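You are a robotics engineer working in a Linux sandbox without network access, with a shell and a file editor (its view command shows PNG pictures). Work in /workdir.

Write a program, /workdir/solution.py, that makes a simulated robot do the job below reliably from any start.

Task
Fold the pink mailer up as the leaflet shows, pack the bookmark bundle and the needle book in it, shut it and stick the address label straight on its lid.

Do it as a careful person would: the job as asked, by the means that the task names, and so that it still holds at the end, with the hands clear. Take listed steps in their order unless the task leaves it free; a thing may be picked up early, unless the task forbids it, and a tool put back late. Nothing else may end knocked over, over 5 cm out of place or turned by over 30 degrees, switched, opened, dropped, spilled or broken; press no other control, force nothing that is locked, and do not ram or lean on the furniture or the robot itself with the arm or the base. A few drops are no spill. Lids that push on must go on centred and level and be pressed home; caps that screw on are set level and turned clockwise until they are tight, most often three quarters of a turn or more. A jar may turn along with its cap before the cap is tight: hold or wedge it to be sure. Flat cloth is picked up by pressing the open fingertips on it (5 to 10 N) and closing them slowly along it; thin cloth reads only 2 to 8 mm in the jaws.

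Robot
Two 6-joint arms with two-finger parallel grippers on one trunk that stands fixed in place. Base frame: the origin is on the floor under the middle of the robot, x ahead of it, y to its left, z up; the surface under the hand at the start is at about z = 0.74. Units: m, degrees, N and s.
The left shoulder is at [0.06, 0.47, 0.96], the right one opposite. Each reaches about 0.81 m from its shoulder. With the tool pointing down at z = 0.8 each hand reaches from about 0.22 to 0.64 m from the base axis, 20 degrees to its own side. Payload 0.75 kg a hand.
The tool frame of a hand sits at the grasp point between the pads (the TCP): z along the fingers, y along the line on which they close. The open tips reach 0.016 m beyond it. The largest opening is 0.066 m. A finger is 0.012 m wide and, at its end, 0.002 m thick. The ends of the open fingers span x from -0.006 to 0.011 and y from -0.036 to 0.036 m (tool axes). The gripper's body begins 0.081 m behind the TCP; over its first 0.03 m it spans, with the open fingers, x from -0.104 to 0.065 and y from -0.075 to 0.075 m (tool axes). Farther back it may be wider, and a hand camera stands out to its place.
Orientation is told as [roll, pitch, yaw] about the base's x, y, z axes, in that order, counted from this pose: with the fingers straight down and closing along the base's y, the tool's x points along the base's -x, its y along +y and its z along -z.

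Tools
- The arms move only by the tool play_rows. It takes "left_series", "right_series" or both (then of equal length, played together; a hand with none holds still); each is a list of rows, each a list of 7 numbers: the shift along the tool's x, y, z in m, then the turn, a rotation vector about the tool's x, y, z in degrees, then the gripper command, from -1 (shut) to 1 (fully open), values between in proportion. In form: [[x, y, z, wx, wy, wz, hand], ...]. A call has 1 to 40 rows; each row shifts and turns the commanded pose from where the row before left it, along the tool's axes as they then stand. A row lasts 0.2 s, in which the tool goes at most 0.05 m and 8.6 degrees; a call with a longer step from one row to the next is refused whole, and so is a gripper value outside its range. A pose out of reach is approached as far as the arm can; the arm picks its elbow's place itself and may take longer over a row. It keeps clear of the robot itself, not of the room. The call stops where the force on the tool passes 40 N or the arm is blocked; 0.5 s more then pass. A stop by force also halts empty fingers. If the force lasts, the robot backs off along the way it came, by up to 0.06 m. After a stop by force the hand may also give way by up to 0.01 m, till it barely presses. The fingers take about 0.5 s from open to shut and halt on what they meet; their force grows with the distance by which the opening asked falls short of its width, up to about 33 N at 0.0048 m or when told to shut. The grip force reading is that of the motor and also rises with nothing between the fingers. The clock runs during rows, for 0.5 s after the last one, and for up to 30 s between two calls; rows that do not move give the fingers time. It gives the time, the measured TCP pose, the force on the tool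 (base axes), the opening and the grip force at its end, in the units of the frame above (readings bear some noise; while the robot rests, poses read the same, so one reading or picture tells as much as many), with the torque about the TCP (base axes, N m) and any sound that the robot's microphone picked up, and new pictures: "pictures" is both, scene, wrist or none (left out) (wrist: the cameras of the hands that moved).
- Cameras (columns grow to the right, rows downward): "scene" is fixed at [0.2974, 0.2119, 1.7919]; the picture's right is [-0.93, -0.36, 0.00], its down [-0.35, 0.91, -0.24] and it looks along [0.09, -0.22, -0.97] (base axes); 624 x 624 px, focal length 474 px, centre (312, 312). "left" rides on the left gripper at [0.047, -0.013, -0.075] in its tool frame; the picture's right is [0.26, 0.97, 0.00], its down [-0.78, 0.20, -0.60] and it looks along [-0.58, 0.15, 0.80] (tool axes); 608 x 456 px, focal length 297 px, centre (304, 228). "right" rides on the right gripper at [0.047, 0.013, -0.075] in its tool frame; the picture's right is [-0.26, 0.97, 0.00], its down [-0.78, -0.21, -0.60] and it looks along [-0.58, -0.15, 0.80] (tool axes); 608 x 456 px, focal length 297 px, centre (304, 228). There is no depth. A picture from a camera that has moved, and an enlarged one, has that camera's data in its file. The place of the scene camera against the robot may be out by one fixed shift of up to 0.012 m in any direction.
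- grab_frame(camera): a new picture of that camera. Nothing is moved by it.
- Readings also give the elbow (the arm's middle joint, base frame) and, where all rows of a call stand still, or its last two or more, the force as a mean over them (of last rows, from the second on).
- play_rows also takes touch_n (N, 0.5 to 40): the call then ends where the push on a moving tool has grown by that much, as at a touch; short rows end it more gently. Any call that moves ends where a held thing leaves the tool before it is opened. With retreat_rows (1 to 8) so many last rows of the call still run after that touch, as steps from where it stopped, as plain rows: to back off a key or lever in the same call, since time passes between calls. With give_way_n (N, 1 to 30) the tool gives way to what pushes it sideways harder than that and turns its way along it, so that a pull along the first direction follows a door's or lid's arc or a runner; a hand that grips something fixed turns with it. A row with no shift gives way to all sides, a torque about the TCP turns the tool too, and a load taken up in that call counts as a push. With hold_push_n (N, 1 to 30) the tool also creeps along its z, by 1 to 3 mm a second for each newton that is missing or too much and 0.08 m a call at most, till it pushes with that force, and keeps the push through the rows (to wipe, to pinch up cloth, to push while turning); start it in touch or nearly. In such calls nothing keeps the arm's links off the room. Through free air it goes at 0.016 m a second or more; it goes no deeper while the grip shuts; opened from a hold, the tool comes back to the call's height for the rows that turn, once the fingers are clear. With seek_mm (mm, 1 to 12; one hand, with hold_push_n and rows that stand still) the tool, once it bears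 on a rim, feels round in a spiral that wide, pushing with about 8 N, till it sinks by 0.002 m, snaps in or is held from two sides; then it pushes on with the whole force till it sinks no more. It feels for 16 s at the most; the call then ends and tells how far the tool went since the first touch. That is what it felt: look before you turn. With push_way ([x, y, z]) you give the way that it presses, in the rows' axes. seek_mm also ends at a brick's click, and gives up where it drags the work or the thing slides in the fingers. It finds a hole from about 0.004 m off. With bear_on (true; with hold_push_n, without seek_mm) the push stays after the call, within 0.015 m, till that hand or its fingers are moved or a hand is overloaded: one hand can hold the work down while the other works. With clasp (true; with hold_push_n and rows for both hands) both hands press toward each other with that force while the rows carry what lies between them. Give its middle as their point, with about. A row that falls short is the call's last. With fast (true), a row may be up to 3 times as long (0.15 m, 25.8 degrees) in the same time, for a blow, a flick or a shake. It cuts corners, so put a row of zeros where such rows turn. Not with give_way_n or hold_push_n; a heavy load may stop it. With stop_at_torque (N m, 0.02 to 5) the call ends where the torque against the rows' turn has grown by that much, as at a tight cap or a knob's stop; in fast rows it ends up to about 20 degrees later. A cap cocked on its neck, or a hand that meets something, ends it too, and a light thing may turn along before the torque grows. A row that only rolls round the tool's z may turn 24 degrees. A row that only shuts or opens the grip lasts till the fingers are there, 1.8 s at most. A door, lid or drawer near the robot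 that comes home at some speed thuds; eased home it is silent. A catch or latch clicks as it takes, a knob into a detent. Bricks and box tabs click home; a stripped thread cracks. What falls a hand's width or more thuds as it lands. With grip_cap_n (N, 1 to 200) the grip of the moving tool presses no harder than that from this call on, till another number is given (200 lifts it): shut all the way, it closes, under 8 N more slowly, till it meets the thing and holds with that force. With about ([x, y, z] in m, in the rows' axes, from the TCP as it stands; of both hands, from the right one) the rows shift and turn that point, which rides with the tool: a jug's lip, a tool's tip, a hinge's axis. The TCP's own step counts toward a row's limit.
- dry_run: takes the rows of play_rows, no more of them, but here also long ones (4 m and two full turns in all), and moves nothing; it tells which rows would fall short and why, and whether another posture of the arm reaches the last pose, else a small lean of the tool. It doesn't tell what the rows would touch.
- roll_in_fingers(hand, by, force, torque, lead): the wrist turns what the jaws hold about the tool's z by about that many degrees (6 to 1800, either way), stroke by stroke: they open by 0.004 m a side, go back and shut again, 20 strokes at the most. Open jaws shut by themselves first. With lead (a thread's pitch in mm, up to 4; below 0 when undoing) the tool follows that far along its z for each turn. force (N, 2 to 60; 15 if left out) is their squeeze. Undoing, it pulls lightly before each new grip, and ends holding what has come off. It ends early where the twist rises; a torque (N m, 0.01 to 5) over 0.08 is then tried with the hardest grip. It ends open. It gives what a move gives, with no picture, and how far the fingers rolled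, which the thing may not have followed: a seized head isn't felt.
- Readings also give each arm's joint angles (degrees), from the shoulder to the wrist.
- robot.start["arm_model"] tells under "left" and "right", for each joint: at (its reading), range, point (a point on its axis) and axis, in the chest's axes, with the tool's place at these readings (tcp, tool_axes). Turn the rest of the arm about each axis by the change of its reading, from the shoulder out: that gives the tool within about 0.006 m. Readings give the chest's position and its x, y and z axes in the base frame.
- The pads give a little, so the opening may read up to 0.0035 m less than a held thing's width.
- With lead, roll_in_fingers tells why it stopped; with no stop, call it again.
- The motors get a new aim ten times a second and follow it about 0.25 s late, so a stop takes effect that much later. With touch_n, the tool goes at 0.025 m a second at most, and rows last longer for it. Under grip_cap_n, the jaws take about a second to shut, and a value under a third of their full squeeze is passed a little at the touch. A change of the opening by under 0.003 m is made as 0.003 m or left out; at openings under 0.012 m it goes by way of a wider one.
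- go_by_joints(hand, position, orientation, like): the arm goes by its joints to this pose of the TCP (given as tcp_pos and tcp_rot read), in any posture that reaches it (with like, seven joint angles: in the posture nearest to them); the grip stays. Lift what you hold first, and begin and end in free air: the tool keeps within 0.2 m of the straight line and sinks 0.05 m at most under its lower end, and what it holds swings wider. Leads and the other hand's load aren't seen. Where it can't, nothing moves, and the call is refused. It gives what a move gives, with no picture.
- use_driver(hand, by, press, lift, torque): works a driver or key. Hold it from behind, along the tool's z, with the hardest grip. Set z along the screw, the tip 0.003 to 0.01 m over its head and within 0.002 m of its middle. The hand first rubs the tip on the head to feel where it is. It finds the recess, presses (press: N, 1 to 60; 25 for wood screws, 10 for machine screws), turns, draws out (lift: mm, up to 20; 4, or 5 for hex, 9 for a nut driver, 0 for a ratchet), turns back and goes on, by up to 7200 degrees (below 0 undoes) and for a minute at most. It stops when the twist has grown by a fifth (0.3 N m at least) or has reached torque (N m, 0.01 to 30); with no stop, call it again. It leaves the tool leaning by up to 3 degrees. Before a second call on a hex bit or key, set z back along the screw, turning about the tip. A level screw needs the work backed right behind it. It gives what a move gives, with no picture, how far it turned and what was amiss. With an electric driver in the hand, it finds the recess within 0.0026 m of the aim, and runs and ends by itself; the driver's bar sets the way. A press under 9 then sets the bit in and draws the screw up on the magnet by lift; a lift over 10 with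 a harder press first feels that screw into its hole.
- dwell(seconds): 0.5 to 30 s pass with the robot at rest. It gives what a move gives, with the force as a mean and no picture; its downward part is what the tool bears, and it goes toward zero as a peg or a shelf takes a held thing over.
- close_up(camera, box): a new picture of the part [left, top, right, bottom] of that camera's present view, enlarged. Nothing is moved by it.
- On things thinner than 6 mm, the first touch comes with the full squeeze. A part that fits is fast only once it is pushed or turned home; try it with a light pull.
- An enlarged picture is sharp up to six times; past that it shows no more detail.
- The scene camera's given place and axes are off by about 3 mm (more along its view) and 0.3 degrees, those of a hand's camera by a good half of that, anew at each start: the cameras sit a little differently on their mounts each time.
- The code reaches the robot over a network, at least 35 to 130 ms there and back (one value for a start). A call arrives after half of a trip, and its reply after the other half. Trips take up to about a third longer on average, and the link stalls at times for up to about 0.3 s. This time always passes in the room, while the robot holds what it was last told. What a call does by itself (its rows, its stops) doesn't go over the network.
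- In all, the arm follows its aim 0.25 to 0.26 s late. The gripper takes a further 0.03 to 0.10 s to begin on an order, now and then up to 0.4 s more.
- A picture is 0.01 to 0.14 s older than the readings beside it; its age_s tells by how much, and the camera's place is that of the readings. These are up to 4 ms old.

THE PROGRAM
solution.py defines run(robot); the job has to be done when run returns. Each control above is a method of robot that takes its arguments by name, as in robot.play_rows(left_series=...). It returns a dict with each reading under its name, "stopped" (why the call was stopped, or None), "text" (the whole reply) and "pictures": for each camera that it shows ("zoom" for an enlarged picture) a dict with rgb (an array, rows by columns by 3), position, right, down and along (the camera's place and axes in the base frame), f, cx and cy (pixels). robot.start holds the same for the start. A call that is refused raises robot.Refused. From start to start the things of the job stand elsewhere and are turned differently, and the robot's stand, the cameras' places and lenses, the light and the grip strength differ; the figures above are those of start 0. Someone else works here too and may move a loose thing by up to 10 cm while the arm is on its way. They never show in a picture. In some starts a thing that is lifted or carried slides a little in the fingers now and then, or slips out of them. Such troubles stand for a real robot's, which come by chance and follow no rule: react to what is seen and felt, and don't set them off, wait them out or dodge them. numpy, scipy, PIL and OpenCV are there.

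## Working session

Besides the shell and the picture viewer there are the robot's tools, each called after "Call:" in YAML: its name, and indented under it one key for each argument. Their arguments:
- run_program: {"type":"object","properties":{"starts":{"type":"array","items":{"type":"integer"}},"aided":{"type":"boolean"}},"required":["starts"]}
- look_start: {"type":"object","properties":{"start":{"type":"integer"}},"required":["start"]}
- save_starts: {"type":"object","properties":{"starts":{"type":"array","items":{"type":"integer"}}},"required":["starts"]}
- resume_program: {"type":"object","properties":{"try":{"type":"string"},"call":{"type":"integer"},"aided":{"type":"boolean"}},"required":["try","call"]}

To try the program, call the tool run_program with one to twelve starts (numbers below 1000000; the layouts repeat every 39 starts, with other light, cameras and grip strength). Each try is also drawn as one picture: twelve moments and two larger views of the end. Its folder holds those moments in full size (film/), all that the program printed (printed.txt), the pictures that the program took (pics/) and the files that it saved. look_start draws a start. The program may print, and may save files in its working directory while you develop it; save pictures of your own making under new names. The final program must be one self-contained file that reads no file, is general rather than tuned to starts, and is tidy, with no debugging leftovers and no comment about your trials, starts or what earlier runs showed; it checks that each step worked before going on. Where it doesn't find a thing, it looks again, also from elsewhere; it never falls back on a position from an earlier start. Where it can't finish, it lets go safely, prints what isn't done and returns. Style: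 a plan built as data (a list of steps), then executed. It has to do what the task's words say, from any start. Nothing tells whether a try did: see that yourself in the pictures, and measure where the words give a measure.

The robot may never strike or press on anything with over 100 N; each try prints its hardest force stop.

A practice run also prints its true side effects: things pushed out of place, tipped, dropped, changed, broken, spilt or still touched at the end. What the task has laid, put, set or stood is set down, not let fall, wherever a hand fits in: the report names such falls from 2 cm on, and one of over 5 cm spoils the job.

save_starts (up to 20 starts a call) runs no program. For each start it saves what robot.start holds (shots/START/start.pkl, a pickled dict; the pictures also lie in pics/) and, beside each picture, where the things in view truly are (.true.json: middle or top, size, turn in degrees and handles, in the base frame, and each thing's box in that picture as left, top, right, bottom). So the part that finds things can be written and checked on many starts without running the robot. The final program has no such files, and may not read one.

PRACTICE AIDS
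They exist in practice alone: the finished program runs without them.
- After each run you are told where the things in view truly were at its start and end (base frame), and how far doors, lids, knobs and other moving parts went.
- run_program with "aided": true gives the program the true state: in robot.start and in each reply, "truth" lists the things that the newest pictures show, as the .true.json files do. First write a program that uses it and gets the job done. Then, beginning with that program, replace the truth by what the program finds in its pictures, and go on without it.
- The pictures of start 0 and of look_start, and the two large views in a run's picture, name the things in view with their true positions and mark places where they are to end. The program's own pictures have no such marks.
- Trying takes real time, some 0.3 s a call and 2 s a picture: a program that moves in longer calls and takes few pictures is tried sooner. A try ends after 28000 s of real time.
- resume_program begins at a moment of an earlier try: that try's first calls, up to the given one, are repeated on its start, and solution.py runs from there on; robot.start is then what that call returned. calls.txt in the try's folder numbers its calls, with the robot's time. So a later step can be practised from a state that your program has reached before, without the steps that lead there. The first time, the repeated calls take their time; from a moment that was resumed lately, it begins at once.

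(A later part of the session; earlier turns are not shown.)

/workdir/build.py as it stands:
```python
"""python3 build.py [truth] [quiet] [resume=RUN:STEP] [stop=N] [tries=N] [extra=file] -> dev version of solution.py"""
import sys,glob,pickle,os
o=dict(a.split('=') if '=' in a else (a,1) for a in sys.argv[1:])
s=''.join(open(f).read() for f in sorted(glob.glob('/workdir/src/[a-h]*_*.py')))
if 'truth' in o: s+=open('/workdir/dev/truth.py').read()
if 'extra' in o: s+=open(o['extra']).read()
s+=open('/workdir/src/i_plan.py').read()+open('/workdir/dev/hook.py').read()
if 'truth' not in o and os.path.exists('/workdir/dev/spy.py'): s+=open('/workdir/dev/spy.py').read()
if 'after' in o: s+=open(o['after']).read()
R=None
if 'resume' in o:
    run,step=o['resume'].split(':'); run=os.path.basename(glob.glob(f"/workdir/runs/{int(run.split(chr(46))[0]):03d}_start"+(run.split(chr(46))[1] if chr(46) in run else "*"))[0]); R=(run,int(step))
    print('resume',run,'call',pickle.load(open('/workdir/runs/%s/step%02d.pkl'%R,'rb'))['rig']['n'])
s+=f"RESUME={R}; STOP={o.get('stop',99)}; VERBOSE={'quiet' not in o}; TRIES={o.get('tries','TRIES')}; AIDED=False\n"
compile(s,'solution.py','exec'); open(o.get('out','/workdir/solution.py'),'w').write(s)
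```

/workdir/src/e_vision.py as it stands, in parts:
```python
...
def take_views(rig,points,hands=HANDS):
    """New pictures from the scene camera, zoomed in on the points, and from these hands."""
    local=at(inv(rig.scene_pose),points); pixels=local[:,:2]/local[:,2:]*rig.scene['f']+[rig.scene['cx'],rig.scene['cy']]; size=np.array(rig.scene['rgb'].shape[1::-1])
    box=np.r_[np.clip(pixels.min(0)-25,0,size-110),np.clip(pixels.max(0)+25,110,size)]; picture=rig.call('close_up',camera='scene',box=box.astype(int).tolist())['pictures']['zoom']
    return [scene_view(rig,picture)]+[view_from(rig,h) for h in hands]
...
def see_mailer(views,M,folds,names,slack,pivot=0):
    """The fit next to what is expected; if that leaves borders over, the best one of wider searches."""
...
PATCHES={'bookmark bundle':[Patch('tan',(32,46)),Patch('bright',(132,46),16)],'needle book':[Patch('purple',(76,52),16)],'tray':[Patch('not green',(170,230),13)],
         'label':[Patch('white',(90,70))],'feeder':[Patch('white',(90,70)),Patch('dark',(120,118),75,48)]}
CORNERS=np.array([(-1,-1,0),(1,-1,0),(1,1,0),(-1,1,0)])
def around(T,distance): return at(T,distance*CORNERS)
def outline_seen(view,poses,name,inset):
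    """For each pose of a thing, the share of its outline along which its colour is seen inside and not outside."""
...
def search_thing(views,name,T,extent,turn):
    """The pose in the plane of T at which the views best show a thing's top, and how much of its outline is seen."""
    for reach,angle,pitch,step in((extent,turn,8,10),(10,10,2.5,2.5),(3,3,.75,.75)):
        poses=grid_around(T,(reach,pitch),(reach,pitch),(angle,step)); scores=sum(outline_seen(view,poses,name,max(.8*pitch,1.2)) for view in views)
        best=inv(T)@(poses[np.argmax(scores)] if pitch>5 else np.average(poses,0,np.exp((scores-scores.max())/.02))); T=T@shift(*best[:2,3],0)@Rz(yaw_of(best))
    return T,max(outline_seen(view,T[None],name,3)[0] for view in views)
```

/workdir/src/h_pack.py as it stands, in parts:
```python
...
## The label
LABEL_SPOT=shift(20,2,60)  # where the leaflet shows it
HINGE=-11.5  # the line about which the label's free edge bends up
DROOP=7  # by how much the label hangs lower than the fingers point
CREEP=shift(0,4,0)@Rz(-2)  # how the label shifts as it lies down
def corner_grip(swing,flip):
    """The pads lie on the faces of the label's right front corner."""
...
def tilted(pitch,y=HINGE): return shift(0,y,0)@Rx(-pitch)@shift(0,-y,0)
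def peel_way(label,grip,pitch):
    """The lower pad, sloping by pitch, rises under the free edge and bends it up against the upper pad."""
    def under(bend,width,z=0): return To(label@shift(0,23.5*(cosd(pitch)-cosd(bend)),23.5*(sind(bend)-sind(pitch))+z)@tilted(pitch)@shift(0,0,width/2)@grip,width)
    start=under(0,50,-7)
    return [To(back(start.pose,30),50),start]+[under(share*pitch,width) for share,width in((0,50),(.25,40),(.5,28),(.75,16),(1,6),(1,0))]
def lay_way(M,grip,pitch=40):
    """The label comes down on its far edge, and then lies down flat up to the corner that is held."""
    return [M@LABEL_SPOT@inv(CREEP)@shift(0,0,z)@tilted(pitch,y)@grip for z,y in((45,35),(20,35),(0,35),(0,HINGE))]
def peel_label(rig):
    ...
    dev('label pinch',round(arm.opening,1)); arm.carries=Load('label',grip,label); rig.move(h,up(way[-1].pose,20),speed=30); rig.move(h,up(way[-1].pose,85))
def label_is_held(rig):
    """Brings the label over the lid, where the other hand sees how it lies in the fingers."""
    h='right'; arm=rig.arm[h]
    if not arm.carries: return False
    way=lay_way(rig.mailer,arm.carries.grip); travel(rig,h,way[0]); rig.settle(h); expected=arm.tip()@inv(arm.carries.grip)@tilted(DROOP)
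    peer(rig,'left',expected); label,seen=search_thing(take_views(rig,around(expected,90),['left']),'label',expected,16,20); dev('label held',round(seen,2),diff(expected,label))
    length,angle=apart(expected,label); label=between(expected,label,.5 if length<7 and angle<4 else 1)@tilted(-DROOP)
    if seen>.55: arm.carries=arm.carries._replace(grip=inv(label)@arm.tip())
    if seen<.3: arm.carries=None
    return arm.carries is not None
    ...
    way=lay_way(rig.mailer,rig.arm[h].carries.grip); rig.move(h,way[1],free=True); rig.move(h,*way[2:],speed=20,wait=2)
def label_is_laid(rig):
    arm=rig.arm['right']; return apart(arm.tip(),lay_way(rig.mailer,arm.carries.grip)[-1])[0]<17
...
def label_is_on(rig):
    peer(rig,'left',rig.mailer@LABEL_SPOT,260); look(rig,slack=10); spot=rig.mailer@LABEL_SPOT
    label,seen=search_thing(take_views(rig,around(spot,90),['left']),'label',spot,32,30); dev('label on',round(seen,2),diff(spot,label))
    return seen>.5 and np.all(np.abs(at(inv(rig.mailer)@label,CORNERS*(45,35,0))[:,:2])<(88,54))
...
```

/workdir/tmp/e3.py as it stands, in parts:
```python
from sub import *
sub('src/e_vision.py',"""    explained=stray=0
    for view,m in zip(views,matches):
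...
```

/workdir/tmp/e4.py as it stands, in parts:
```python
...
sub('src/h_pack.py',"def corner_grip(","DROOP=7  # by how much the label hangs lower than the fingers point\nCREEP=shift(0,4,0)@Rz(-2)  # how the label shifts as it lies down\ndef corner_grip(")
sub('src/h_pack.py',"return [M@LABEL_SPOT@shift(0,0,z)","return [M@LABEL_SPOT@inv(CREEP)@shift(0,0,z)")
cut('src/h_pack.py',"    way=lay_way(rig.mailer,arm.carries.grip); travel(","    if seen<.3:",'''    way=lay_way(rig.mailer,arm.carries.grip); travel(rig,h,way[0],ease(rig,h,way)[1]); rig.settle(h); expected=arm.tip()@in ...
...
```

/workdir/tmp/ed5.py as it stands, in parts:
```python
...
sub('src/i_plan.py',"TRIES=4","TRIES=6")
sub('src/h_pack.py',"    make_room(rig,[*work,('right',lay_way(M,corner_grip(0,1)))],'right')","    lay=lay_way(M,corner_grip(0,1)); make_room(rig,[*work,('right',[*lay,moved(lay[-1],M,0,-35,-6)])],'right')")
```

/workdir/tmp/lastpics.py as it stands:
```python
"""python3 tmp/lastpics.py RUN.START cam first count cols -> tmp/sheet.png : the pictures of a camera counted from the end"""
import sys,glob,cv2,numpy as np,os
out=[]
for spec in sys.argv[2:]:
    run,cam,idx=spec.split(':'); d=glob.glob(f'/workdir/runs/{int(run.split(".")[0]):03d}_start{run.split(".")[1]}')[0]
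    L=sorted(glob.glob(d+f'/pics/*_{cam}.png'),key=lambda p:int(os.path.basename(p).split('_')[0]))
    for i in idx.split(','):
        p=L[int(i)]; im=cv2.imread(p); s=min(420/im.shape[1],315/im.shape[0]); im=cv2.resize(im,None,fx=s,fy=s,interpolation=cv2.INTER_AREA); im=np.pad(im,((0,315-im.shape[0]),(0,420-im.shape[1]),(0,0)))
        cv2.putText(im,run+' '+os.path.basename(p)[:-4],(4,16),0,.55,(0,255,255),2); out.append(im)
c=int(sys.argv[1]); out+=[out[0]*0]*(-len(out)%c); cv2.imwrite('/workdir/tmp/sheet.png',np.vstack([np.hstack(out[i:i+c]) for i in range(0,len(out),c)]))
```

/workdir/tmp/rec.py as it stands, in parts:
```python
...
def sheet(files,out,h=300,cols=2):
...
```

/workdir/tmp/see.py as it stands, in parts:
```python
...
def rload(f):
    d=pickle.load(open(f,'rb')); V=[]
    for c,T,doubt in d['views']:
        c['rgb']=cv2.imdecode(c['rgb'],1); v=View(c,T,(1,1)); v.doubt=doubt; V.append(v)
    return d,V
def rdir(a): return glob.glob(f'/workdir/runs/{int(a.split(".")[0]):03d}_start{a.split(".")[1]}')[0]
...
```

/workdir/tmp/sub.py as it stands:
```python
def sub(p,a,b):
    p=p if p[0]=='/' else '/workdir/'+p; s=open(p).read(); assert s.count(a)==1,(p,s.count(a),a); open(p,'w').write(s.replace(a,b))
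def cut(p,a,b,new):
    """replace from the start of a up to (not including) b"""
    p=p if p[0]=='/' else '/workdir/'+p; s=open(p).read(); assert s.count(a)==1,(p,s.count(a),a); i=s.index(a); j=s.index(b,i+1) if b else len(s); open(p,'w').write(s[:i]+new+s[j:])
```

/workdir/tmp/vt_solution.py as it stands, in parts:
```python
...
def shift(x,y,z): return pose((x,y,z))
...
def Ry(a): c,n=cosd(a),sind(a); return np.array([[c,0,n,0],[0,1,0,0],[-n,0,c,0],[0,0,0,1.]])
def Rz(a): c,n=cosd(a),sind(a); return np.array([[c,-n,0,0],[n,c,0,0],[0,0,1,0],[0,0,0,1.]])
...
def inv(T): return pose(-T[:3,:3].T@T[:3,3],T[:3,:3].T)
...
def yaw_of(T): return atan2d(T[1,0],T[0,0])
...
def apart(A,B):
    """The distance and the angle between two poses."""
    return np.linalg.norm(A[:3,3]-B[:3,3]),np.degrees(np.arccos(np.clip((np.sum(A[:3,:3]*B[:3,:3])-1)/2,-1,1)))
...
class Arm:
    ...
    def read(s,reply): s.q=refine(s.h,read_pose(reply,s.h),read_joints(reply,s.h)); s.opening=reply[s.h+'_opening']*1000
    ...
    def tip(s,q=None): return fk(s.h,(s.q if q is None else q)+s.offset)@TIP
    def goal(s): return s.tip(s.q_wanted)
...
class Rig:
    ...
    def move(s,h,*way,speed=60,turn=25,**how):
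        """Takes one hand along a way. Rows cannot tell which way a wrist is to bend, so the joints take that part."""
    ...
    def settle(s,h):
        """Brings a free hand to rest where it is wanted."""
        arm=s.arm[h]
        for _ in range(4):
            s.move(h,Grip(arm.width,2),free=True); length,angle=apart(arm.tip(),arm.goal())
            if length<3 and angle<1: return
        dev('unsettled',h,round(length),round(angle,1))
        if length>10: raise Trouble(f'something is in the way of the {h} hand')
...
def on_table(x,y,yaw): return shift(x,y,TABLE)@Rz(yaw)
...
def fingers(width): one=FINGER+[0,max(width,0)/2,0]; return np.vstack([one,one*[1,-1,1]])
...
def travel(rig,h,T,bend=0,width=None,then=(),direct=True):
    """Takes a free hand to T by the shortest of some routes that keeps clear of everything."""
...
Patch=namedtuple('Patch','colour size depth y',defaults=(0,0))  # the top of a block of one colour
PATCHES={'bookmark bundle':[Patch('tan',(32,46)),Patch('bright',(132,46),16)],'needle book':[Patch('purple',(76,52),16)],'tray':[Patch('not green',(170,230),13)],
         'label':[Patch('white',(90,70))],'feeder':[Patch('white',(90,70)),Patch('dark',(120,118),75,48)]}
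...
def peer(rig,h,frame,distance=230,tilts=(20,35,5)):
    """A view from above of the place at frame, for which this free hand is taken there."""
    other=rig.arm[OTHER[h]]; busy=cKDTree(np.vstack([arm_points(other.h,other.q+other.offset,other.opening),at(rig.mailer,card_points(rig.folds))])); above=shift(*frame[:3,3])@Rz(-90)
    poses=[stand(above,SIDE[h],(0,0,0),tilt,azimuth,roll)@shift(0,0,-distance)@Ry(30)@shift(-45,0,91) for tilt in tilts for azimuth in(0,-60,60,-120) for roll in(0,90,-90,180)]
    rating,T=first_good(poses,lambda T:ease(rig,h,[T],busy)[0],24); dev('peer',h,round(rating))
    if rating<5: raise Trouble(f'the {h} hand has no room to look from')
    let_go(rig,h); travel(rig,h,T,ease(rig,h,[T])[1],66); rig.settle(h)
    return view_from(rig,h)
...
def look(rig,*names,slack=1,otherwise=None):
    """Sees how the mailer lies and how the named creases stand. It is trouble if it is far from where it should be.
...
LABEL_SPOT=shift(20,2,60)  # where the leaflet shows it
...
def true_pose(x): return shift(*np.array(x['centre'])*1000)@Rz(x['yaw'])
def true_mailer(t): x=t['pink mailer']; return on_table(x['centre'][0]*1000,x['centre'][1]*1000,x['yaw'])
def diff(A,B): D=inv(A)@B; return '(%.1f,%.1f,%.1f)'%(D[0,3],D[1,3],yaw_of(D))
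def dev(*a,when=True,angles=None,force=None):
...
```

View /workdir/tmp/sheet.png

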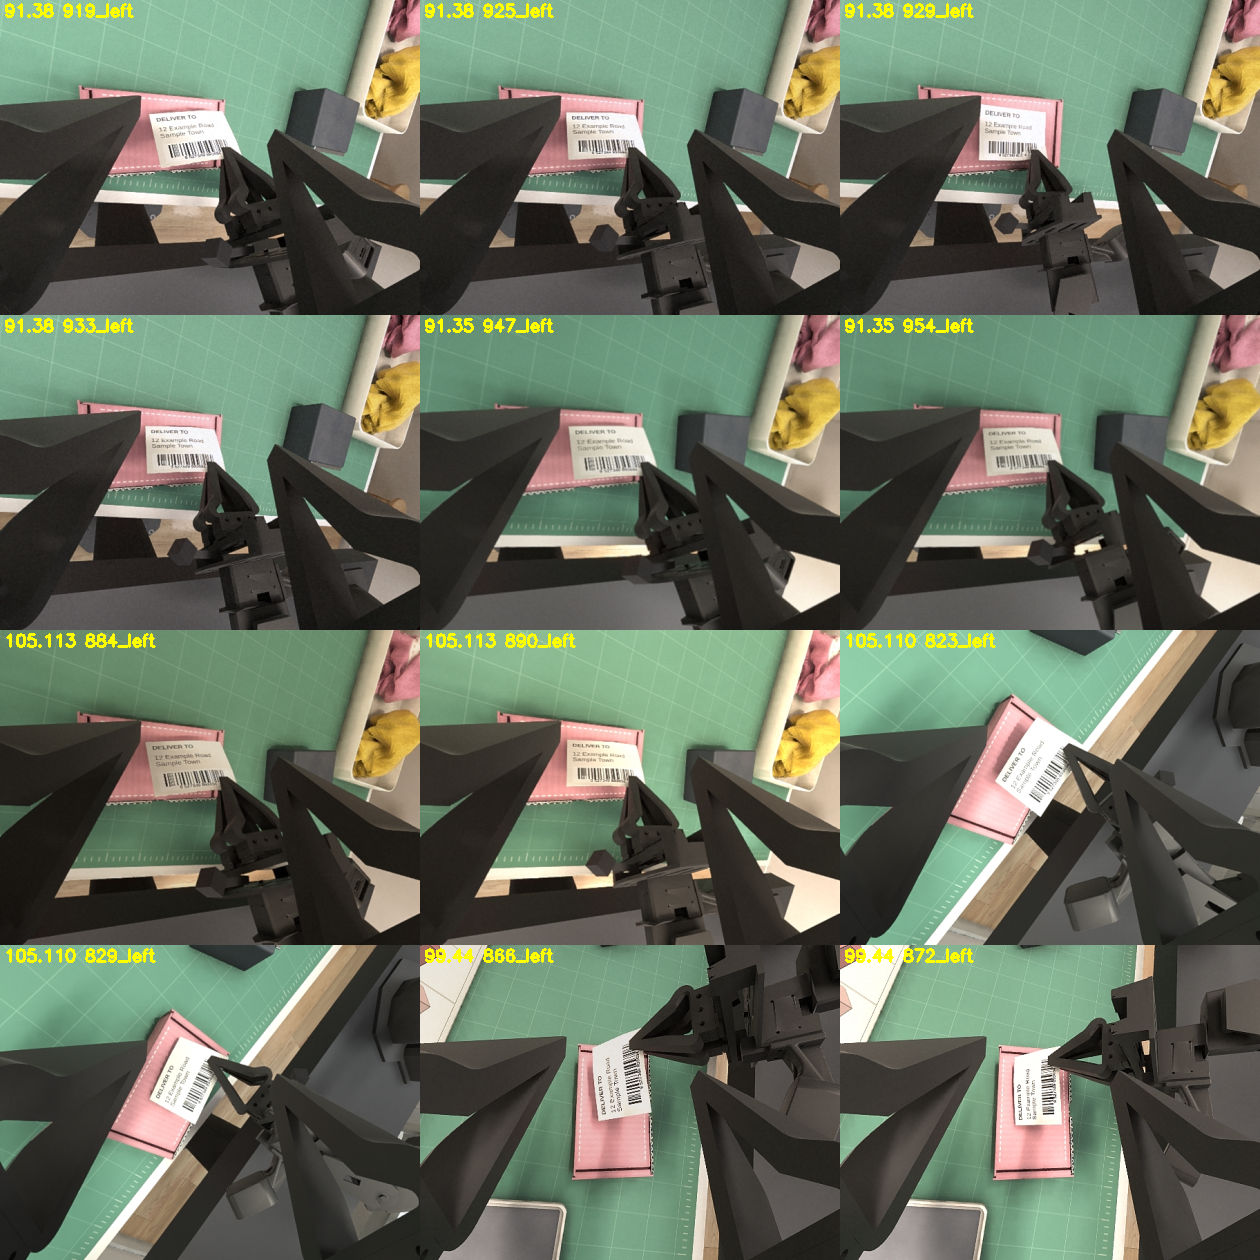

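```bash
cd /workdir/tmp && cat vt.py | head -30; cat > t41.py <<'E'
from see import *
PATCHES['laid label']=[Patch('white',(90,46),0,12)]; PATCHES['pale label']=[Patch('pale',(90,70))]
for run in('91.38','89.34'):
    R=rdir(run)
    for f in sorted(glob.glob(R+'/rec_*look.pkl')):
        d,V=rload(f)
        if 'lay the' not in d['step'] or 'address label' not in d['truth']: continue
        x=d['truth']['address label']; fit=see_mailer(V,*d['args']); M=on_table(*fit.mailer[:2,3],yaw_of(fit.mailer))
        for v,T in zip(V,fit.cameras): v.T=T
        spot=M@LABEL_SPOT; t=d['truth']
        s=f"{f[-13:]} z{x['centre'][2]*1000:.0f} tilt{x.get('tilt')} "+(diff(true_mailer(t)@LABEL_SPOT,true_pose(x)) if 'pink mailer' in t else '')
        for name in('label','laid label'):
            T,seen=search_thing(V,name,spot,8,10); s+=f' | {name} {seen:.2f} {diff(spot,T)}'
        print(s)
for R in sorted(glob.glob('/workdir/runs/09[19]_start*')+glob.glob('/workdir/runs/089_start*')):
    for f in sorted(glob.glob(R+'/rec_*thing.pkl'))[-6:]:
        d,V=rload(f); name,T,e,t=d['args']
        if name=='label' and e==16:
            print(R[-11:],*[f'{n} {r[1]:.2f} {diff(T,r[0])}' for n in('label','pale label') for r in [search_thing(V,n,T,e,t)]])
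E
python3 t41.py
```

```text
import sys,os; os.environ['OMP_NUM_THREADS']=os.environ['OPENBLAS_NUM_THREADS']='1'; sys.path.insert(0,'/workdir/tmp'); from rec import load
import glob,pickle,numpy as np,subprocess,time,cv2
cv2.setNumThreads(1); np.set_printoptions(suppress=True,linewidth=170,precision=1)
subprocess.run(['python3','/workdir/build.py','out=/workdir/tmp/vt_solution.py']+([] if os.path.exists('/workdir/dev/spy.py') else ['truth']))
G={}; exec(compile(open('/workdir/tmp/vt_solution.py').read(),'/workdir/tmp/vt_solution.py','exec'),G); globals().update({k:v for k,v in G.items() if k[0]!='_'})
def rec(f):
    d=load(f); rig=restore(None,d); rig.scene['rgb']=np.zeros((624,624,3),'u1'); return rig,d
def views_of(rig,d): return [scene_view(rig,c) if n=='scene' else hand_view(rig.arm[n],c) for n,c in d['pictures'].items()]
def tstate(rig):
    """true pose (refined from the panels' middles) and angles"""
    t=rig.fresh; f=true_folds(t)
    if 'pink mailer' not in t: return None,f
    M=true_mailer(t)
    for a,b in(('left outer wall','right outer wall'),('left front ear','right front ear')):
        a,b=t.get('pink mailer '+a),t.get('pink mailer '+b)
        if a and b and abs(a['now']-b['now'])<1:
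            v=np.subtract(b['centre'],a['centre']); return on_table(M[0,3],M[1,3],(yaw_of(M)+2*atan2d(v[1],v[0]))/3),f
    return M,f
def draw(views,d,fit,h=456):
    out=[]; frames=panel_frames(fit.mailer,fit.folds)
    for v,c,T in zip(views,d['pictures'].values(),fit.cameras):
        im=(c['rgb'][...,::-1]*.7).astype('u1').copy(); seen,P,W,O=visible_edges(frames,T[:3,3]); u,s=v.project(P,T); m=match(v,T,frames,1)
        for p in u[(s>0)&(np.abs(u).max(1)<1e4)]: cv2.circle(im,tuple(p.round().astype(int).tolist()),1,(255,255,0),-1)
        for p,ok,g in zip(v.pixels,m.near&(np.abs(m.miss)<2),v.on_mat&(v.gaps<4)): cv2.circle(im,tuple(p.round().astype(int).tolist()),1,(0,255,255) if ok else (0,0,255) if g else (255,0,0),-1)
        out.append(cv2.resize(im,None,fx=h/im.shape[0],fy=h/im.shape[0],interpolation=cv2.INTER_AREA))
    out=np.hstack(out); return np.pad(out,((0,0),(0,max(0,4*h-out.shape[1])),(0,0)))[:,:4*h]
def scene_cal(run):
    f=f'/workdir/tmp/cal_{run}.pkl'
    if not os.path.exists(f):
        rig,d=rec(glob.glob(f'/workdir/runs/{run}/rec_*_things.pkl')[0]); v=View(d['pictures']['scene'],rig.scene_pose,(8,.4))
0864_look.pkl z866 tilt46 (0.4,3.2,7.0) | label 0.45 (17.1,-7.0,1.1) | laid label 0.35 (16.9,-5.2,1.9)
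0868_look.pkl z842 tilt47 (-1.8,2.6,2.0) | label 0.35 (13.9,-8.1,-0.3) | laid label 0.31 (10.0,-8.3,0.7)
0872_look.pkl z814 tilt12 (-5.5,-0.7,-3.0) | label 0.85 (-2.8,-4.0,-2.3) | laid label 0.90 (-2.5,-3.1,-3.1)
0876_look.pkl z844 tilt47 (-0.8,2.4,2.0) | label 0.35 (14.3,-7.1,-0.1) | laid label 0.29 (12.6,-7.1,-0.0)
0878_look.pkl z839 tilt45 (6.7,-15.9,10.0) | label 0.28 (-10.3,-3.3,13.6) | laid label 0.00 (4.9,-11.0,-5.8)
0882_look.pkl z822 tilt28 (6.0,-9.6,-4.0) | label 0.60 (11.3,-14.1,-3.2) | laid label 0.40 (11.4,-11.5,0.4)
0886_look.pkl z803 tilt0 (2.6,-10.9,-3.0) | label 0.78 (2.8,-11.1,-3.6) | laid label 0.77 (2.9,-11.1,-3.7)
0890_look.pkl z827 tilt16 (0.9,-4.8,-4.0) | label 0.53 (5.2,-7.6,-4.5) | laid label 0.63 (6.0,-7.2,-2.5)
0894_look.pkl z802 tilt2 (1.5,-11.1,-4.0) | label 0.80 (2.6,-11.6,-3.4) | laid label 0.79 (2.9,-11.2,-4.1)
0898_look.pkl z827 tilt16 (0.5,2.5,-3.0) | label 0.35 (5.1,-4.1,-3.6) | laid label 0.63 (5.1,-3.8,-3.1)
0902_look.pkl z802 tilt2 (1.5,-11.1,-3.0) | label 0.78 (2.3,-11.5,-3.6) | laid label 0.77 (2.3,-11.0,-4.0)
0906_look.pkl z829 tilt16 (1.8,2.9,-4.0) | label 0.40 (6.5,-2.8,-4.8) | laid label 0.56 (6.6,-3.2,-3.4)
0910_look.pkl z802 tilt2 (2.6,-10.7,-4.0) | label 0.80 (2.9,-11.8,-3.7) | laid label 0.83 (3.2,-11.3,-3.5)
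0914_look.pkl z826 tilt16 (0.9,3.1,-3.0) | label 0.38 (4.7,-14.4,-3.4) | laid label 0.60 (5.3,-10.6,-2.2)
0918_look.pkl z802 tilt2 (2.3,-11.7,-4.0) | label 0.78 (3.3,-11.8,-3.6) | laid label 0.83 (3.2,-11.3,-3.7)
0922_look.pkl z826 tilt16 (0.9,3.1,-3.0) | label 0.40 (4.9,-10.9,-3.9) | laid label 0.52 (4.8,-10.5,-4.1)
089_start11 label 0.93 (-1.5,-0.0,-0.5) pale label 0.82 (-1.6,-1.8,-2.0)
089_start17 label 0.93 (-2.5,-1.3,0.6) pale label 0.90 (-2.4,-2.3,-0.0)
089_start19 label 0.53 (4.6,0.5,4.5) pale label 0.78 (3.9,0.0,2.0)
089_start23 label 0.90 (-0.7,-0.7,0.4) pale label 0.88 (-0.5,-2.0,0.0)
089_start25 label 0.90 (-0.2,-0.5,0.9) pale label 0.93 (-0.1,-0.4,0.8)
089_start27 label 0.93 (1.8,-2.6,-4.0) pale label 0.90 (1.9,-3.0,-3.5)
089_start29 label 0.90 (3.2,-0.9,-0.5) pale label 0.93 (3.3,-0.9,-0.8)
/089_start3 label 0.78 (0.1,-1.6,-5.8) pale label 0.78 (0.6,-1.8,-5.9)
089_start30 label 0.93 (0.6,-3.6,-0.9) pale label 0.93 (0.5,-3.8,-0.3)
089_start32 label 0.85 (2.5,-1.5,2.6) pale label 0.82 (2.2,-1.2,2.1)
089_start34 label 0.35 (-3.0,-13.5,-2.0) pale label 0.35 (1.3,-17.6,6.2)
/089_start7 label 0.88 (6.1,-2.0,0.8) pale label 0.85 (5.0,-2.2,2.1)
091_start34 label 0.65 (2.2,1.1,4.7) pale label 0.82 (-0.9,-0.1,4.0)
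091_start35 label 0.55 (-1.0,0.8,-7.2) pale label 0.85 (-1.7,-0.8,-2.4)
091_start37 label 0.42 (1.7,-2.9,9.0) pale label 0.40 (-3.0,-6.0,9.5)
091_start38 label 0.72 (1.8,0.4,7.4) pale label 0.72 (1.3,-0.5,7.1)
091_start40 label 0.80 (1.6,-0.3,0.6) pale label 0.82 (1.1,-0.4,1.1)
091_start41 label 0.93 (3.6,1.2,-5.5) pale label 0.90 (4.2,0.8,-5.1)
091_start42 label 0.88 (0.1,-1.2,-1.0) pale label 0.90 (-0.0,-1.4,-1.2)
99_start102 label 0.75 (0.9,0.8,4.6) pale label 0.72 (-0.2,-0.5,4.4)
099_start39 label 0.65 (6.7,4.4,5.6) pale label 0.65 (4.4,2.9,2.2)
099_start44 label 0.75 (3.5,-1.5,6.2) pale label 0.75 (3.6,-1.6,6.3)
099_start47 label 0.65 (1.0,-6.0,0.2) pale label 0.70 (-1.0,-7.0,0.2)
099_start51 label 0.93 (-1.0,-1.7,-1.0) pale label 0.93 (-1.0,-1.8,-0.9)
099_start53 label 0.95 (1.1,3.8,1.3) pale label 0.93 (0.9,3.4,1.8)
099_start55 label 0.57 (0.9,-0.0,1.6) pale label 0.80 (-0.1,-2.5,3.7)
099_start60 label 0.90 (-2.2,-2.0,1.2) pale label 0.90 (-2.0,-2.9,0.3)
099_start61 label 0.90 (2.0,-2.3,0.1) pale label 0.95 (2.7,-2.7,1.1)
099_start70 label 0.75 (-0.8,-1.8,4.3) pale label 0.82 (-2.8,-2.4,3.8)
099_start72 label 0.93 (6.4,-3.7,-1.0) pale label 0.93 (6.3,-4.2,-1.4)
099_start79 label 0.70 (1.4,-0.2,2.2) pale label 0.68 (1.0,0.4,0.3)
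```

```bash
cd /workdir/tmp && cat > t42.py <<'E'
from see import *
import re
PATCHES['pale label']=[Patch('pale',(90,70))]
recs=[]
for R in sorted(glob.glob('/workdir/runs/09[19]_start*')+glob.glob('/workdir/runs/08[79]_start*')):
    log=open(R+'/log.txt').read(); on=re.findall(r'label on \S+ \((.*),(.*),(.*)\)',log); held=re.findall(r'label held (\S+) \((.*),(.*),(.*)\)',log); plan=re.findall(r'label plan (.*)',log)
    if not on or 'NOT DONE lay' in log and R[-8:]!='_start38': continue
    seen,*h=map(float,held[-1]); applied=0 if seen<=.55 else h[2]*(.5 if np.hypot(*h[:2])<7 and abs(h[2])<4 else 1)
    if R.endswith('091_start35'): applied=h[2]
    want=applied+np.mean([float(x[2]) for x in on])
    for f in sorted(glob.glob(R+'/rec_*thing.pkl'))[::-1][:6]:
        d,V=rload(f); name,T,e,t=d['args']
        if name=='label' and e==16: recs.append((R[-11:],V,T,want,plan[-1])); break
def model(droop,tw): return tilted(droop)@shift(30,0,0)@Ry(tw)@shift(-30,0,0)
rows={}
for droop,tw in((7,0),(7,-4),(7,-7),(7,-10),(4,-7),(10,-7),(7,4)):
    out=[]
    for run,V,T,want,plan in recs:
        pad=T@tilted(-7); E=pad@model(droop,tw); F,seen,n=max([(*search_thing(V,n,E,16,20),n) for n in('label','pale label')],key=lambda r:r[1])
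        fine=np.mean([outline_seen(v,F[None],n,1.2)[0] for v in V]); out.append((seen,fine,yaw_of(inv(E)@F)-want))
    out=np.array(out); rows[droop,tw]=out; print(droop,tw,'seen %.3f fine %.3f  miss mean %.2f sd %.2f'%(*out.mean(0),out[:,2].std()),flush=True)
for i,(run,V,T,want,plan) in enumerate(recs):
    print(run,plan,'want %.1f'%want,'eye',(inv(T)@V[1].T)[:3,3].round(),*['%.2f/%+.1f'%(o[i,0],o[i,2]) for o in rows.values()])
E
python3 t42.py
```

```text
7 0 seen 0.832 fine 0.438  miss mean 0.84 sd 2.41
7 -4 seen 0.884 fine 0.544  miss mean -1.92 sd 1.44
7 -7 seen 0.868 fine 0.513  miss mean -2.65 sd 1.53
7 -10 seen 0.820 fine 0.408  miss mean -3.33 sd 1.75
4 -7 seen 0.889 fine 0.562  miss mean -2.45 sd 1.56
10 -7 seen 0.736 fine 0.453  miss mean -3.08 sd 1.77
7 4 seen 0.740 fine 0.360  miss mean 2.67 sd 3.52
087_start13 16 0 1 50 want 1.5 eye [ -61. -150.  165.] 0.82/+2.4 0.90/-3.5 0.90/-3.3 0.82/-4.1 0.95/-3.1 0.68/-4.8 0.60/+7.4
087_start18 16 -20 1 50 want 0.6 eye [-29. -94. 207.] 0.90/-1.7 0.90/-1.7 0.93/-3.3 0.90/-3.5 0.90/-3.1 0.70/-3.6 0.80/-2.4
087_start20 16 -20 1 50 want 0.5 eye [-26. -94. 205.] 0.68/+1.9 0.80/-1.8 0.78/-2.8 0.80/-2.4 0.75/-2.0 0.85/-1.2 0.62/-0.3
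087_start22 2 20 1 50 want 0.8 eye [ -69. -154.  155.] 0.85/-1.1 0.93/-2.7 0.85/-3.1 0.80/-5.6 0.82/-3.0 0.72/-3.5 0.72/+1.7
/087_start4 16 0 -1 50 want 1.8 eye [ -74. -138.  173.] 0.93/+0.5 0.95/-1.6 0.93/-2.9 0.78/-2.9 0.88/-2.1 0.65/-2.0 0.70/+2.4
/087_start6 16 -20 1 50 want 2.4 eye [-40. -98. 206.] 0.93/-1.3 0.93/-1.6 0.93/-2.1 0.95/-3.6 0.90/-3.5 0.90/-2.5 0.90/-1.8
/087_start8 16 20 1 35 want 2.5 eye [ -64. -148.  159.] 0.75/-0.4 0.85/-2.1 0.82/-2.3 0.70/-2.3 0.93/-2.4 0.65/-1.9 0.62/+0.0
/087_start9 16 0 1 50 want 1.1 eye [ -64. -148.  163.] 0.75/+4.5 0.93/-0.8 0.93/-2.7 0.78/-3.5 0.93/-1.7 0.70/-2.0 0.65/+8.4
089_start11 16 -20 1 50 want -0.5 eye [-22. -97. 208.] 0.93/-0.1 0.93/-1.4 0.93/-2.2 0.93/-4.0 0.93/-2.7 0.70/-3.8 0.93/+1.8
089_start17 16 -20 1 50 want 0.9 eye [-30. -94. 209.] 0.93/-0.3 0.93/-0.9 0.93/-2.6 0.60/-1.2 0.93/-1.5 0.72/-1.3 0.93/+0.2
089_start19 16 0 1 55 want -0.2 eye [ -86. -142.  158.] 0.78/+2.3 0.80/-2.7 0.72/-3.8 0.80/-4.8 0.90/-4.1 0.68/-5.1 0.70/+6.3
089_start23 16 -20 1 55 want 2.0 eye [-38. -97. 205.] 0.90/-1.6 0.90/-2.0 0.93/-2.3 0.90/-2.1 0.90/-2.5 0.72/-2.8 0.78/-2.1
089_start25 16 -20 -1 60 want 1.4 eye [-27. -95. 207.] 0.93/-0.6 0.95/-2.0 0.93/-2.1 0.93/-2.7 0.93/-2.2 0.72/-2.7 0.85/-0.5
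089_start27 16 -20 1 50 want -4.9 eye [-28. -93. 208.] 0.93/+0.9 0.93/-0.8 0.93/-0.9 0.93/-2.1 0.93/-0.7 0.93/-0.5 0.85/+0.7
089_start29 16 -20 -1 55 want 0.2 eye [-25. -93. 204.] 0.93/-1.0 0.90/-2.5 0.93/-2.8 0.93/-3.6 0.90/-2.6 0.80/-3.0 0.85/-0.5
/089_start3 16 -20 1 50 want -5.4 eye [-30. -95. 205.] 0.78/-0.4 0.82/-1.4 0.82/-2.8 0.82/-2.9 0.80/-2.8 0.80/-2.0 0.75/+0.8
089_start30 16 -20 1 50 want -0.3 eye [-30. -97. 208.] 0.93/-0.5 0.93/-1.7 0.93/-2.2 0.93/-3.0 0.93/-1.3 0.70/-2.9 0.90/-0.3
089_start32 16 0 1 50 want 0.2 eye [ -85. -140.  164.] 0.85/+2.4 0.95/-2.1 0.93/-2.2 0.90/-3.6 0.88/-2.2 0.68/-3.9 0.62/+5.0
/089_start7 16 0 1 50 want 1.2 eye [ -86. -138.  160.] 0.88/-0.4 0.95/-2.0 0.95/-2.4 0.93/-5.5 0.93/-2.9 0.82/-4.4 0.65/+2.7
091_start34 16 0 1 50 want 2.4 eye [ -87. -138.  159.] 0.82/+1.6 0.85/-2.3 0.75/-3.2 0.72/-3.1 0.90/-3.1 0.70/-4.5 0.68/+4.5
091_start35 16 0 1 50 want -10.8 eye [ -85. -137.  159.] 0.85/+8.3 0.90/+4.6 0.88/+4.4 0.78/+4.5 0.90/+5.1 0.65/+3.9 0.68/+12.3
091_start37 16 0 1 50 want -0.5 eye [ -87. -139.  159.] 0.42/+9.5 0.90/-1.2 0.88/-2.5 0.80/-3.2 0.90/-1.9 0.75/-3.8 0.60/+6.0
091_start38 16 0 1 50 want 5.0 eye [ -86. -141.  159.] 0.72/+2.5 0.72/-5.4 0.72/-4.9 0.75/-6.2 0.93/-5.5 0.70/-7.0 0.70/+4.1
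091_start40 16 0 -1 50 want 2.0 eye [ -76. -135.  169.] 0.82/-1.0 0.90/-2.2 0.90/-3.2 0.85/-6.0 0.82/-3.4 0.80/-2.5 0.80/-0.6
091_start41 16 -20 1 50 want -5.1 eye [-31. -96. 204.] 0.93/-0.4 0.93/-1.7 0.93/-3.0 0.93/-2.8 0.93/-3.1 0.85/-2.6 0.90/+0.6
091_start42 16 -20 1 50 want 0.1 eye [-27. -94. 205.] 0.90/-1.3 0.93/-1.2 0.93/-1.7 0.82/-3.0 0.93/-1.9 0.72/-2.5 0.75/-1.8
99_start102 16 0 1 50 want 2.7 eye [ -85. -142.  156.] 0.75/+1.8 0.82/-2.5 0.72/-3.9 0.75/-3.1 0.93/-3.0 0.72/-4.0 0.68/+5.5
099_start39 16 20 1 40 want 3.0 eye [ -91. -148.  153.] 0.65/+2.5 0.72/-4.0 0.72/-6.7 0.62/-5.3 0.90/-5.4 0.72/-5.7 0.60/+7.6
099_start44 16 0 -1 65 want 4.3 eye [ -74. -138.  170.] 0.75/+1.8 0.88/-3.1 0.72/-4.1 0.70/-4.7 0.90/-2.4 0.70/-5.0 0.55/+6.4
099_start47 16 0 1 50 want -1.6 eye [ -89. -141.  157.] 0.70/+1.8 0.85/-2.3 0.75/-2.4 0.68/-3.4 0.82/-2.1 0.68/-4.5 0.62/+6.2
099_start51 16 -20 1 50 want 0.4 eye [-26. -95. 208.] 0.93/-1.4 0.93/-1.6 0.93/-2.5 0.93/-2.5 0.93/-2.2 0.82/-2.6 0.88/+0.1
099_start53 16 0 -1 50 want 1.8 eye [ -73. -139.  170.] 0.95/-0.5 0.97/-1.8 0.97/-2.9 0.80/-2.8 0.88/-2.7 0.65/-2.3 0.72/+2.4
099_start55 16 0 1 50 want 2.2 eye [ -88. -141.  156.] 0.80/+1.5 0.95/-0.5 0.95/-2.6 0.93/-4.2 0.93/-2.0 0.68/-3.1 0.65/+6.6
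099_start60 16 -20 1 65 want 1.9 eye [ -34. -100.  208.] 0.90/-0.7 0.90/-1.2 0.93/-1.3 0.82/-1.0 0.93/-1.8 0.70/-2.0 0.82/-0.7
099_start61 16 -20 1 55 want 0.7 eye [-30. -95. 205.] 0.95/+0.5 0.93/-1.5 0.90/-1.9 0.90/-3.6 0.90/-2.0 0.88/-1.7 0.88/+0.3
099_start70 16 0 1 50 want 2.8 eye [ -87. -139.  163.] 0.82/+0.9 0.70/-3.8 0.75/-3.8 0.68/-4.6 0.82/-2.9 0.75/-5.0 0.68/+4.4
099_start72 16 -20 1 60 want -0.5 eye [-27. -98. 210.] 0.93/-0.5 0.88/-2.7 0.95/-2.0 0.90/-3.5 0.90/-3.0 0.70/-4.3 0.95/+0.7
099_start79 11 20 1 35 want 3.0 eye [ -60. -141.  167.] 0.70/-0.9 0.80/-3.0 0.75/-3.4 0.72/-4.6 0.70/-3.4 0.65/-3.8 0.57/+7.3
```

```bash
cd /workdir/tmp && python3 - <<'E'
s=open('t42.py').read()
s=s.replace("    if R.endswith('091_start35'): applied=h[2]\n","")
s=s.replace("want=applied+np.mean([float(x[2]) for x in on])","gain=applied/h[2] if h[2] else .5; want=np.array(h)*gain+np.mean([[float(y) for y in x] for x in on],0)")
s=s.replace("((7,0),(7,-4),(7,-7),(7,-10),(4,-7),(10,-7),(7,4))","((5.5,-4),(5.5,-5.5),(4,-4),(4,-5.5),(2.5,-4),(5.5,-3),(4,-3))")
s=s.replace("yaw_of(inv(E)@F)-want))","yaw_of(inv(E)@F)-want[2],*((inv(E)@F)[:2,3]-want[:2]),yaw_of(inv(E)@F),want[2]))")
s=s.replace("%(*out.mean(0),out[:,2].std())","%(*out.mean(0)[:3],out[:,2].std()),'xy',out[:,3:5].mean(0),out[:,3:5].std(0),'gain %.2f'%np.polyfit(out[:,5],out[:,6],1)[0],'worst',(out[:,2]-out[:,2].mean()).round(1)[np.argsort(-abs(out[:,2]-out[:,2].mean()))[:4]]")
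s=s[:s.index("for i,(run")]
open('t43.py','w').write(s)
E
python3 t43.py
```

```text
5.5 -4 seen 0.911 fine 0.594  miss mean -1.89 sd 0.88 xy [-0.2  2.7] [1.4 1.9] gain 1.03 worst [-3.  -2.2  1.6  1.4]
5.5 -5.5 seen 0.913 fine 0.577  miss mean -2.39 sd 0.75 xy [-0.2  3.3] [1.5 1.9] gain 1.02 worst [-2.2  1.9 -1.9  1.1]
4 -4 seen 0.893 fine 0.581  miss mean -1.78 sd 0.82 xy [-0.3  2. ] [1.5 1.9] gain 1.00 worst [-2.3 -2.1  1.5  1.5]
4 -5.5 seen 0.894 fine 0.591  miss mean -2.29 sd 0.90 xy [-0.4  2.6] [1.5 1.8] gain 1.00 worst [-2.7 -2.   1.9  1.8]
2.5 -4 seen 0.866 fine 0.536  miss mean -1.55 sd 0.97 xy [-0.4  1.3] [1.5 1.9] gain 0.95 worst [ 2.5 -2.2  2.1 -2. ]
5.5 -3 seen 0.907 fine 0.575  miss mean -1.48 sd 0.76 xy [-0.2  2.3] [1.5 1.9] gain 0.99 worst [ 1.7 -1.6 -1.4  1.3]
4 -3 seen 0.892 fine 0.570  miss mean -1.51 sd 0.88 xy [-0.3  1.8] [1.4 1.8] gain 1.01 worst [-2.4 -2.2 -2.   1.8]
```

```bash
cd /workdir && cp -r src tmp/src_v1 && python3 - <<'E'
import sys; sys.path.insert(0,'tmp')
from sub import *
p='src/h_pack.py'
sub(p,'''DROOP=7  # by how much the label hangs lower than the fingers point
CREEP=shift(0,4,0)@Rz(-2)  # how the label shifts as it lies down
''','')
sub(p,'''def peel_way(''','''SAG=tilted(5.5)@shift(30,0,0)@Ry(-4.5)@shift(-30,0,0)  # how the label hangs from the corner that is held
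def peel_way(''')
sub(p,"M@LABEL_SPOT@inv(CREEP)@shift","M@LABEL_SPOT@shift")
sub(p,"LABEL_SPOT=shift(20,2,60)","LABEL_SPOT=shift(20,1,60)")
s=open(p).read()
a=s.index("def label_is_held"); b=s.index("def label_is_laid")
s=s[:a]+'''def see_label(rig,expected,extent,turn):
    """The label's pose near the expected one, and how much of its outline is seen."""
    views=take_views(rig,around(expected,90),['left'])
    return max((search_thing(views,name,expected,extent,turn) for name in('label','shaded label')),key=lambda found:found[1])
def label_is_held(rig):
    """Brings the label over the lid, where the other hand sees how it lies in the fingers."""
    h='right'; arm=rig.arm[h]
    if not arm.carries: return False
    way=lay_way(rig.mailer,arm.carries.grip); travel(rig,h,way[0]); rig.settle(h); expected=arm.tip()@inv(arm.carries.grip)@SAG
    peer(rig,'left',expected); label,seen=see_label(rig,expected,24,20); dev('label held',round(seen,2),diff(expected,label))
    if seen>.55: arm.carries=arm.carries._replace(grip=SAG@inv(label)@arm.tip())
    if seen<.3: arm.carries=None
    return arm.carries is not None
def lower_label(rig):
    h='right'; look(rig,slack=10); way=lay_way(rig.mailer,rig.arm[h].carries.grip); rig.move(h,*way[:2],free=True); rig.settle(h); look(rig)
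    way=lay_way(rig.mailer,rig.arm[h].carries.grip); rig.move(h,way[1],free=True); rig.move(h,*way[2:],speed=20,wait=2)
def lay_label(rig):
    """Lays the label on the lid without pressing it; if it lies askew there, it is lifted and laid anew."""
    arm=rig.arm['right']; lower_label(rig)
    for _ in range(2):
        look(rig); spot=rig.mailer@LABEL_SPOT; label,seen=see_label(rig,spot,16,10); length,angle=apart(spot,label); dev('label laid',round(seen,2),diff(spot,label))
        if seen<.55 or length<9 and angle<2.5: return
        arm.carries=arm.carries._replace(grip=inv(lay_way(rig.mailer,np.eye(4))[-1])@spot@inv(label)@arm.goal()); lower_label(rig)
'''+s[b:]
open(p,'w').write(s)
sub(p,'''    peer(rig,'left',rig.mailer@LABEL_SPOT,260); look(rig,slack=10); spot=rig.mailer@LABEL_SPOT
    label,seen=search_thing(take_views(rig,around(spot,90),['left']),'label',spot,32,30); dev('label on',round(seen,2),diff(spot,label))''',
'''    peer(rig,'left',rig.mailer@LABEL_SPOT,260); look(rig,slack=10); label,seen=see_label(rig,rig.mailer@LABEL_SPOT,32,30); dev('label on',round(seen,2),diff(rig.mailer@LABEL_SPOT,label))''')
sub('src/e_vision.py',"""'label':[Patch('white',(90,70))],""","""'label':[Patch('white',(90,70))],'shaded label':[Patch('pale',(90,70))],""")
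E
cd tmp; cat > t44.py <<'E'
from see import *
for run in('89.34','91.37'):
    R=rdir(run)
    for f in sorted(glob.glob(R+'/rec_*thing.pkl'))[::-1][:6]:
        d,V=rload(f); name,T,e,t=d['args']
        if name=='label' and e==16:
            E=T@tilted(-7)@SAG
            print(run,f[-14:],*[f'{n} {r[1]:.2f} {diff(E,r[0])}' for n in('label','shaded label') for r in [search_thing(V,n,E,24,20)]])
E
python3 t44.py; cd ..; python3 tmp/lastpics.py 3 89.34:left:-18,-17,-16,-15,-14,-13; awk '/== 20/{p=1} p' runs/089_start34/log.txt | cut -c1-150 | head -18
```

```text
89.34 0876_thing.pkl label 0.30 (-1.9,-12.7,-5.9) shaded label 0.35 (1.2,-16.2,2.4)
91.37 0847_thing.pkl label 0.25 (-0.3,-0.1,11.8) shaded label 0.90 (0.6,-3.3,-2.5)
832 1174 == 20 peel the label off its feeder
836 1178 look (-0.7,-0.8,-0.0) err(-3.3,1.4,-0.1) 784/8
838 1178 thing feeder err(-1.1,-1.2,-1.1) z815 0
838 1178 find feeder 0.77
838 1178 label plan 16 0 1 50
842 1190 thing label err(-2.0,-1.3,0.7) z815 0
842 1190 again label 0.4 1 2
844 1195 label pinch 0.0
848 1203 TROUBLE the robot refused: it found no way there; nothing moved
848 1203 NOT DONE peel the label off its feeder
851 1208 look (-0.1,0.1,0.0) err(-3.4,1.5,-0.1) 777/14
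853 1208 thing feeder err(162.0,51.1,-45.6) z886 85
853 1208 find feeder 0.35
853 1208 peer right 24
856 1213 thing feeder err(127.1,-60.8,138.6) z1009 86
856 1213 find feeder 0.33
856 1213 peer right 24
859 1218 thing feeder err(255.2,-129.5,138.8) z1003 85
```

View /workdir/tmp/sheet.png

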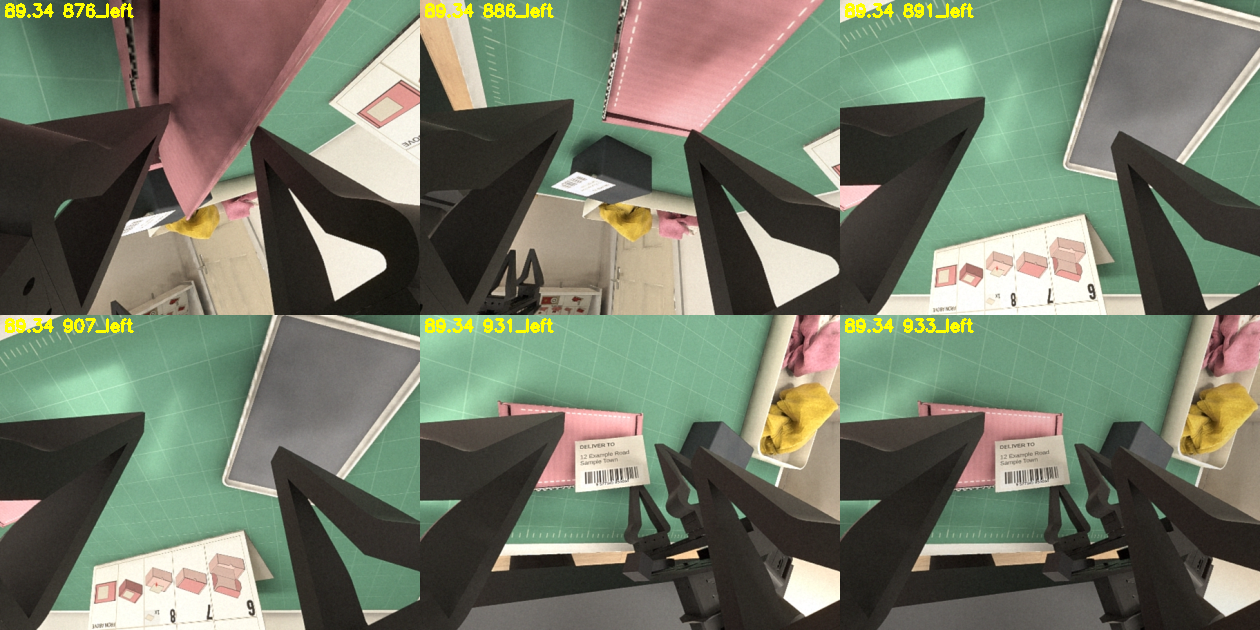

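```bash
cd /workdir
python3 build.py quiet
```

```text
(no output)
```

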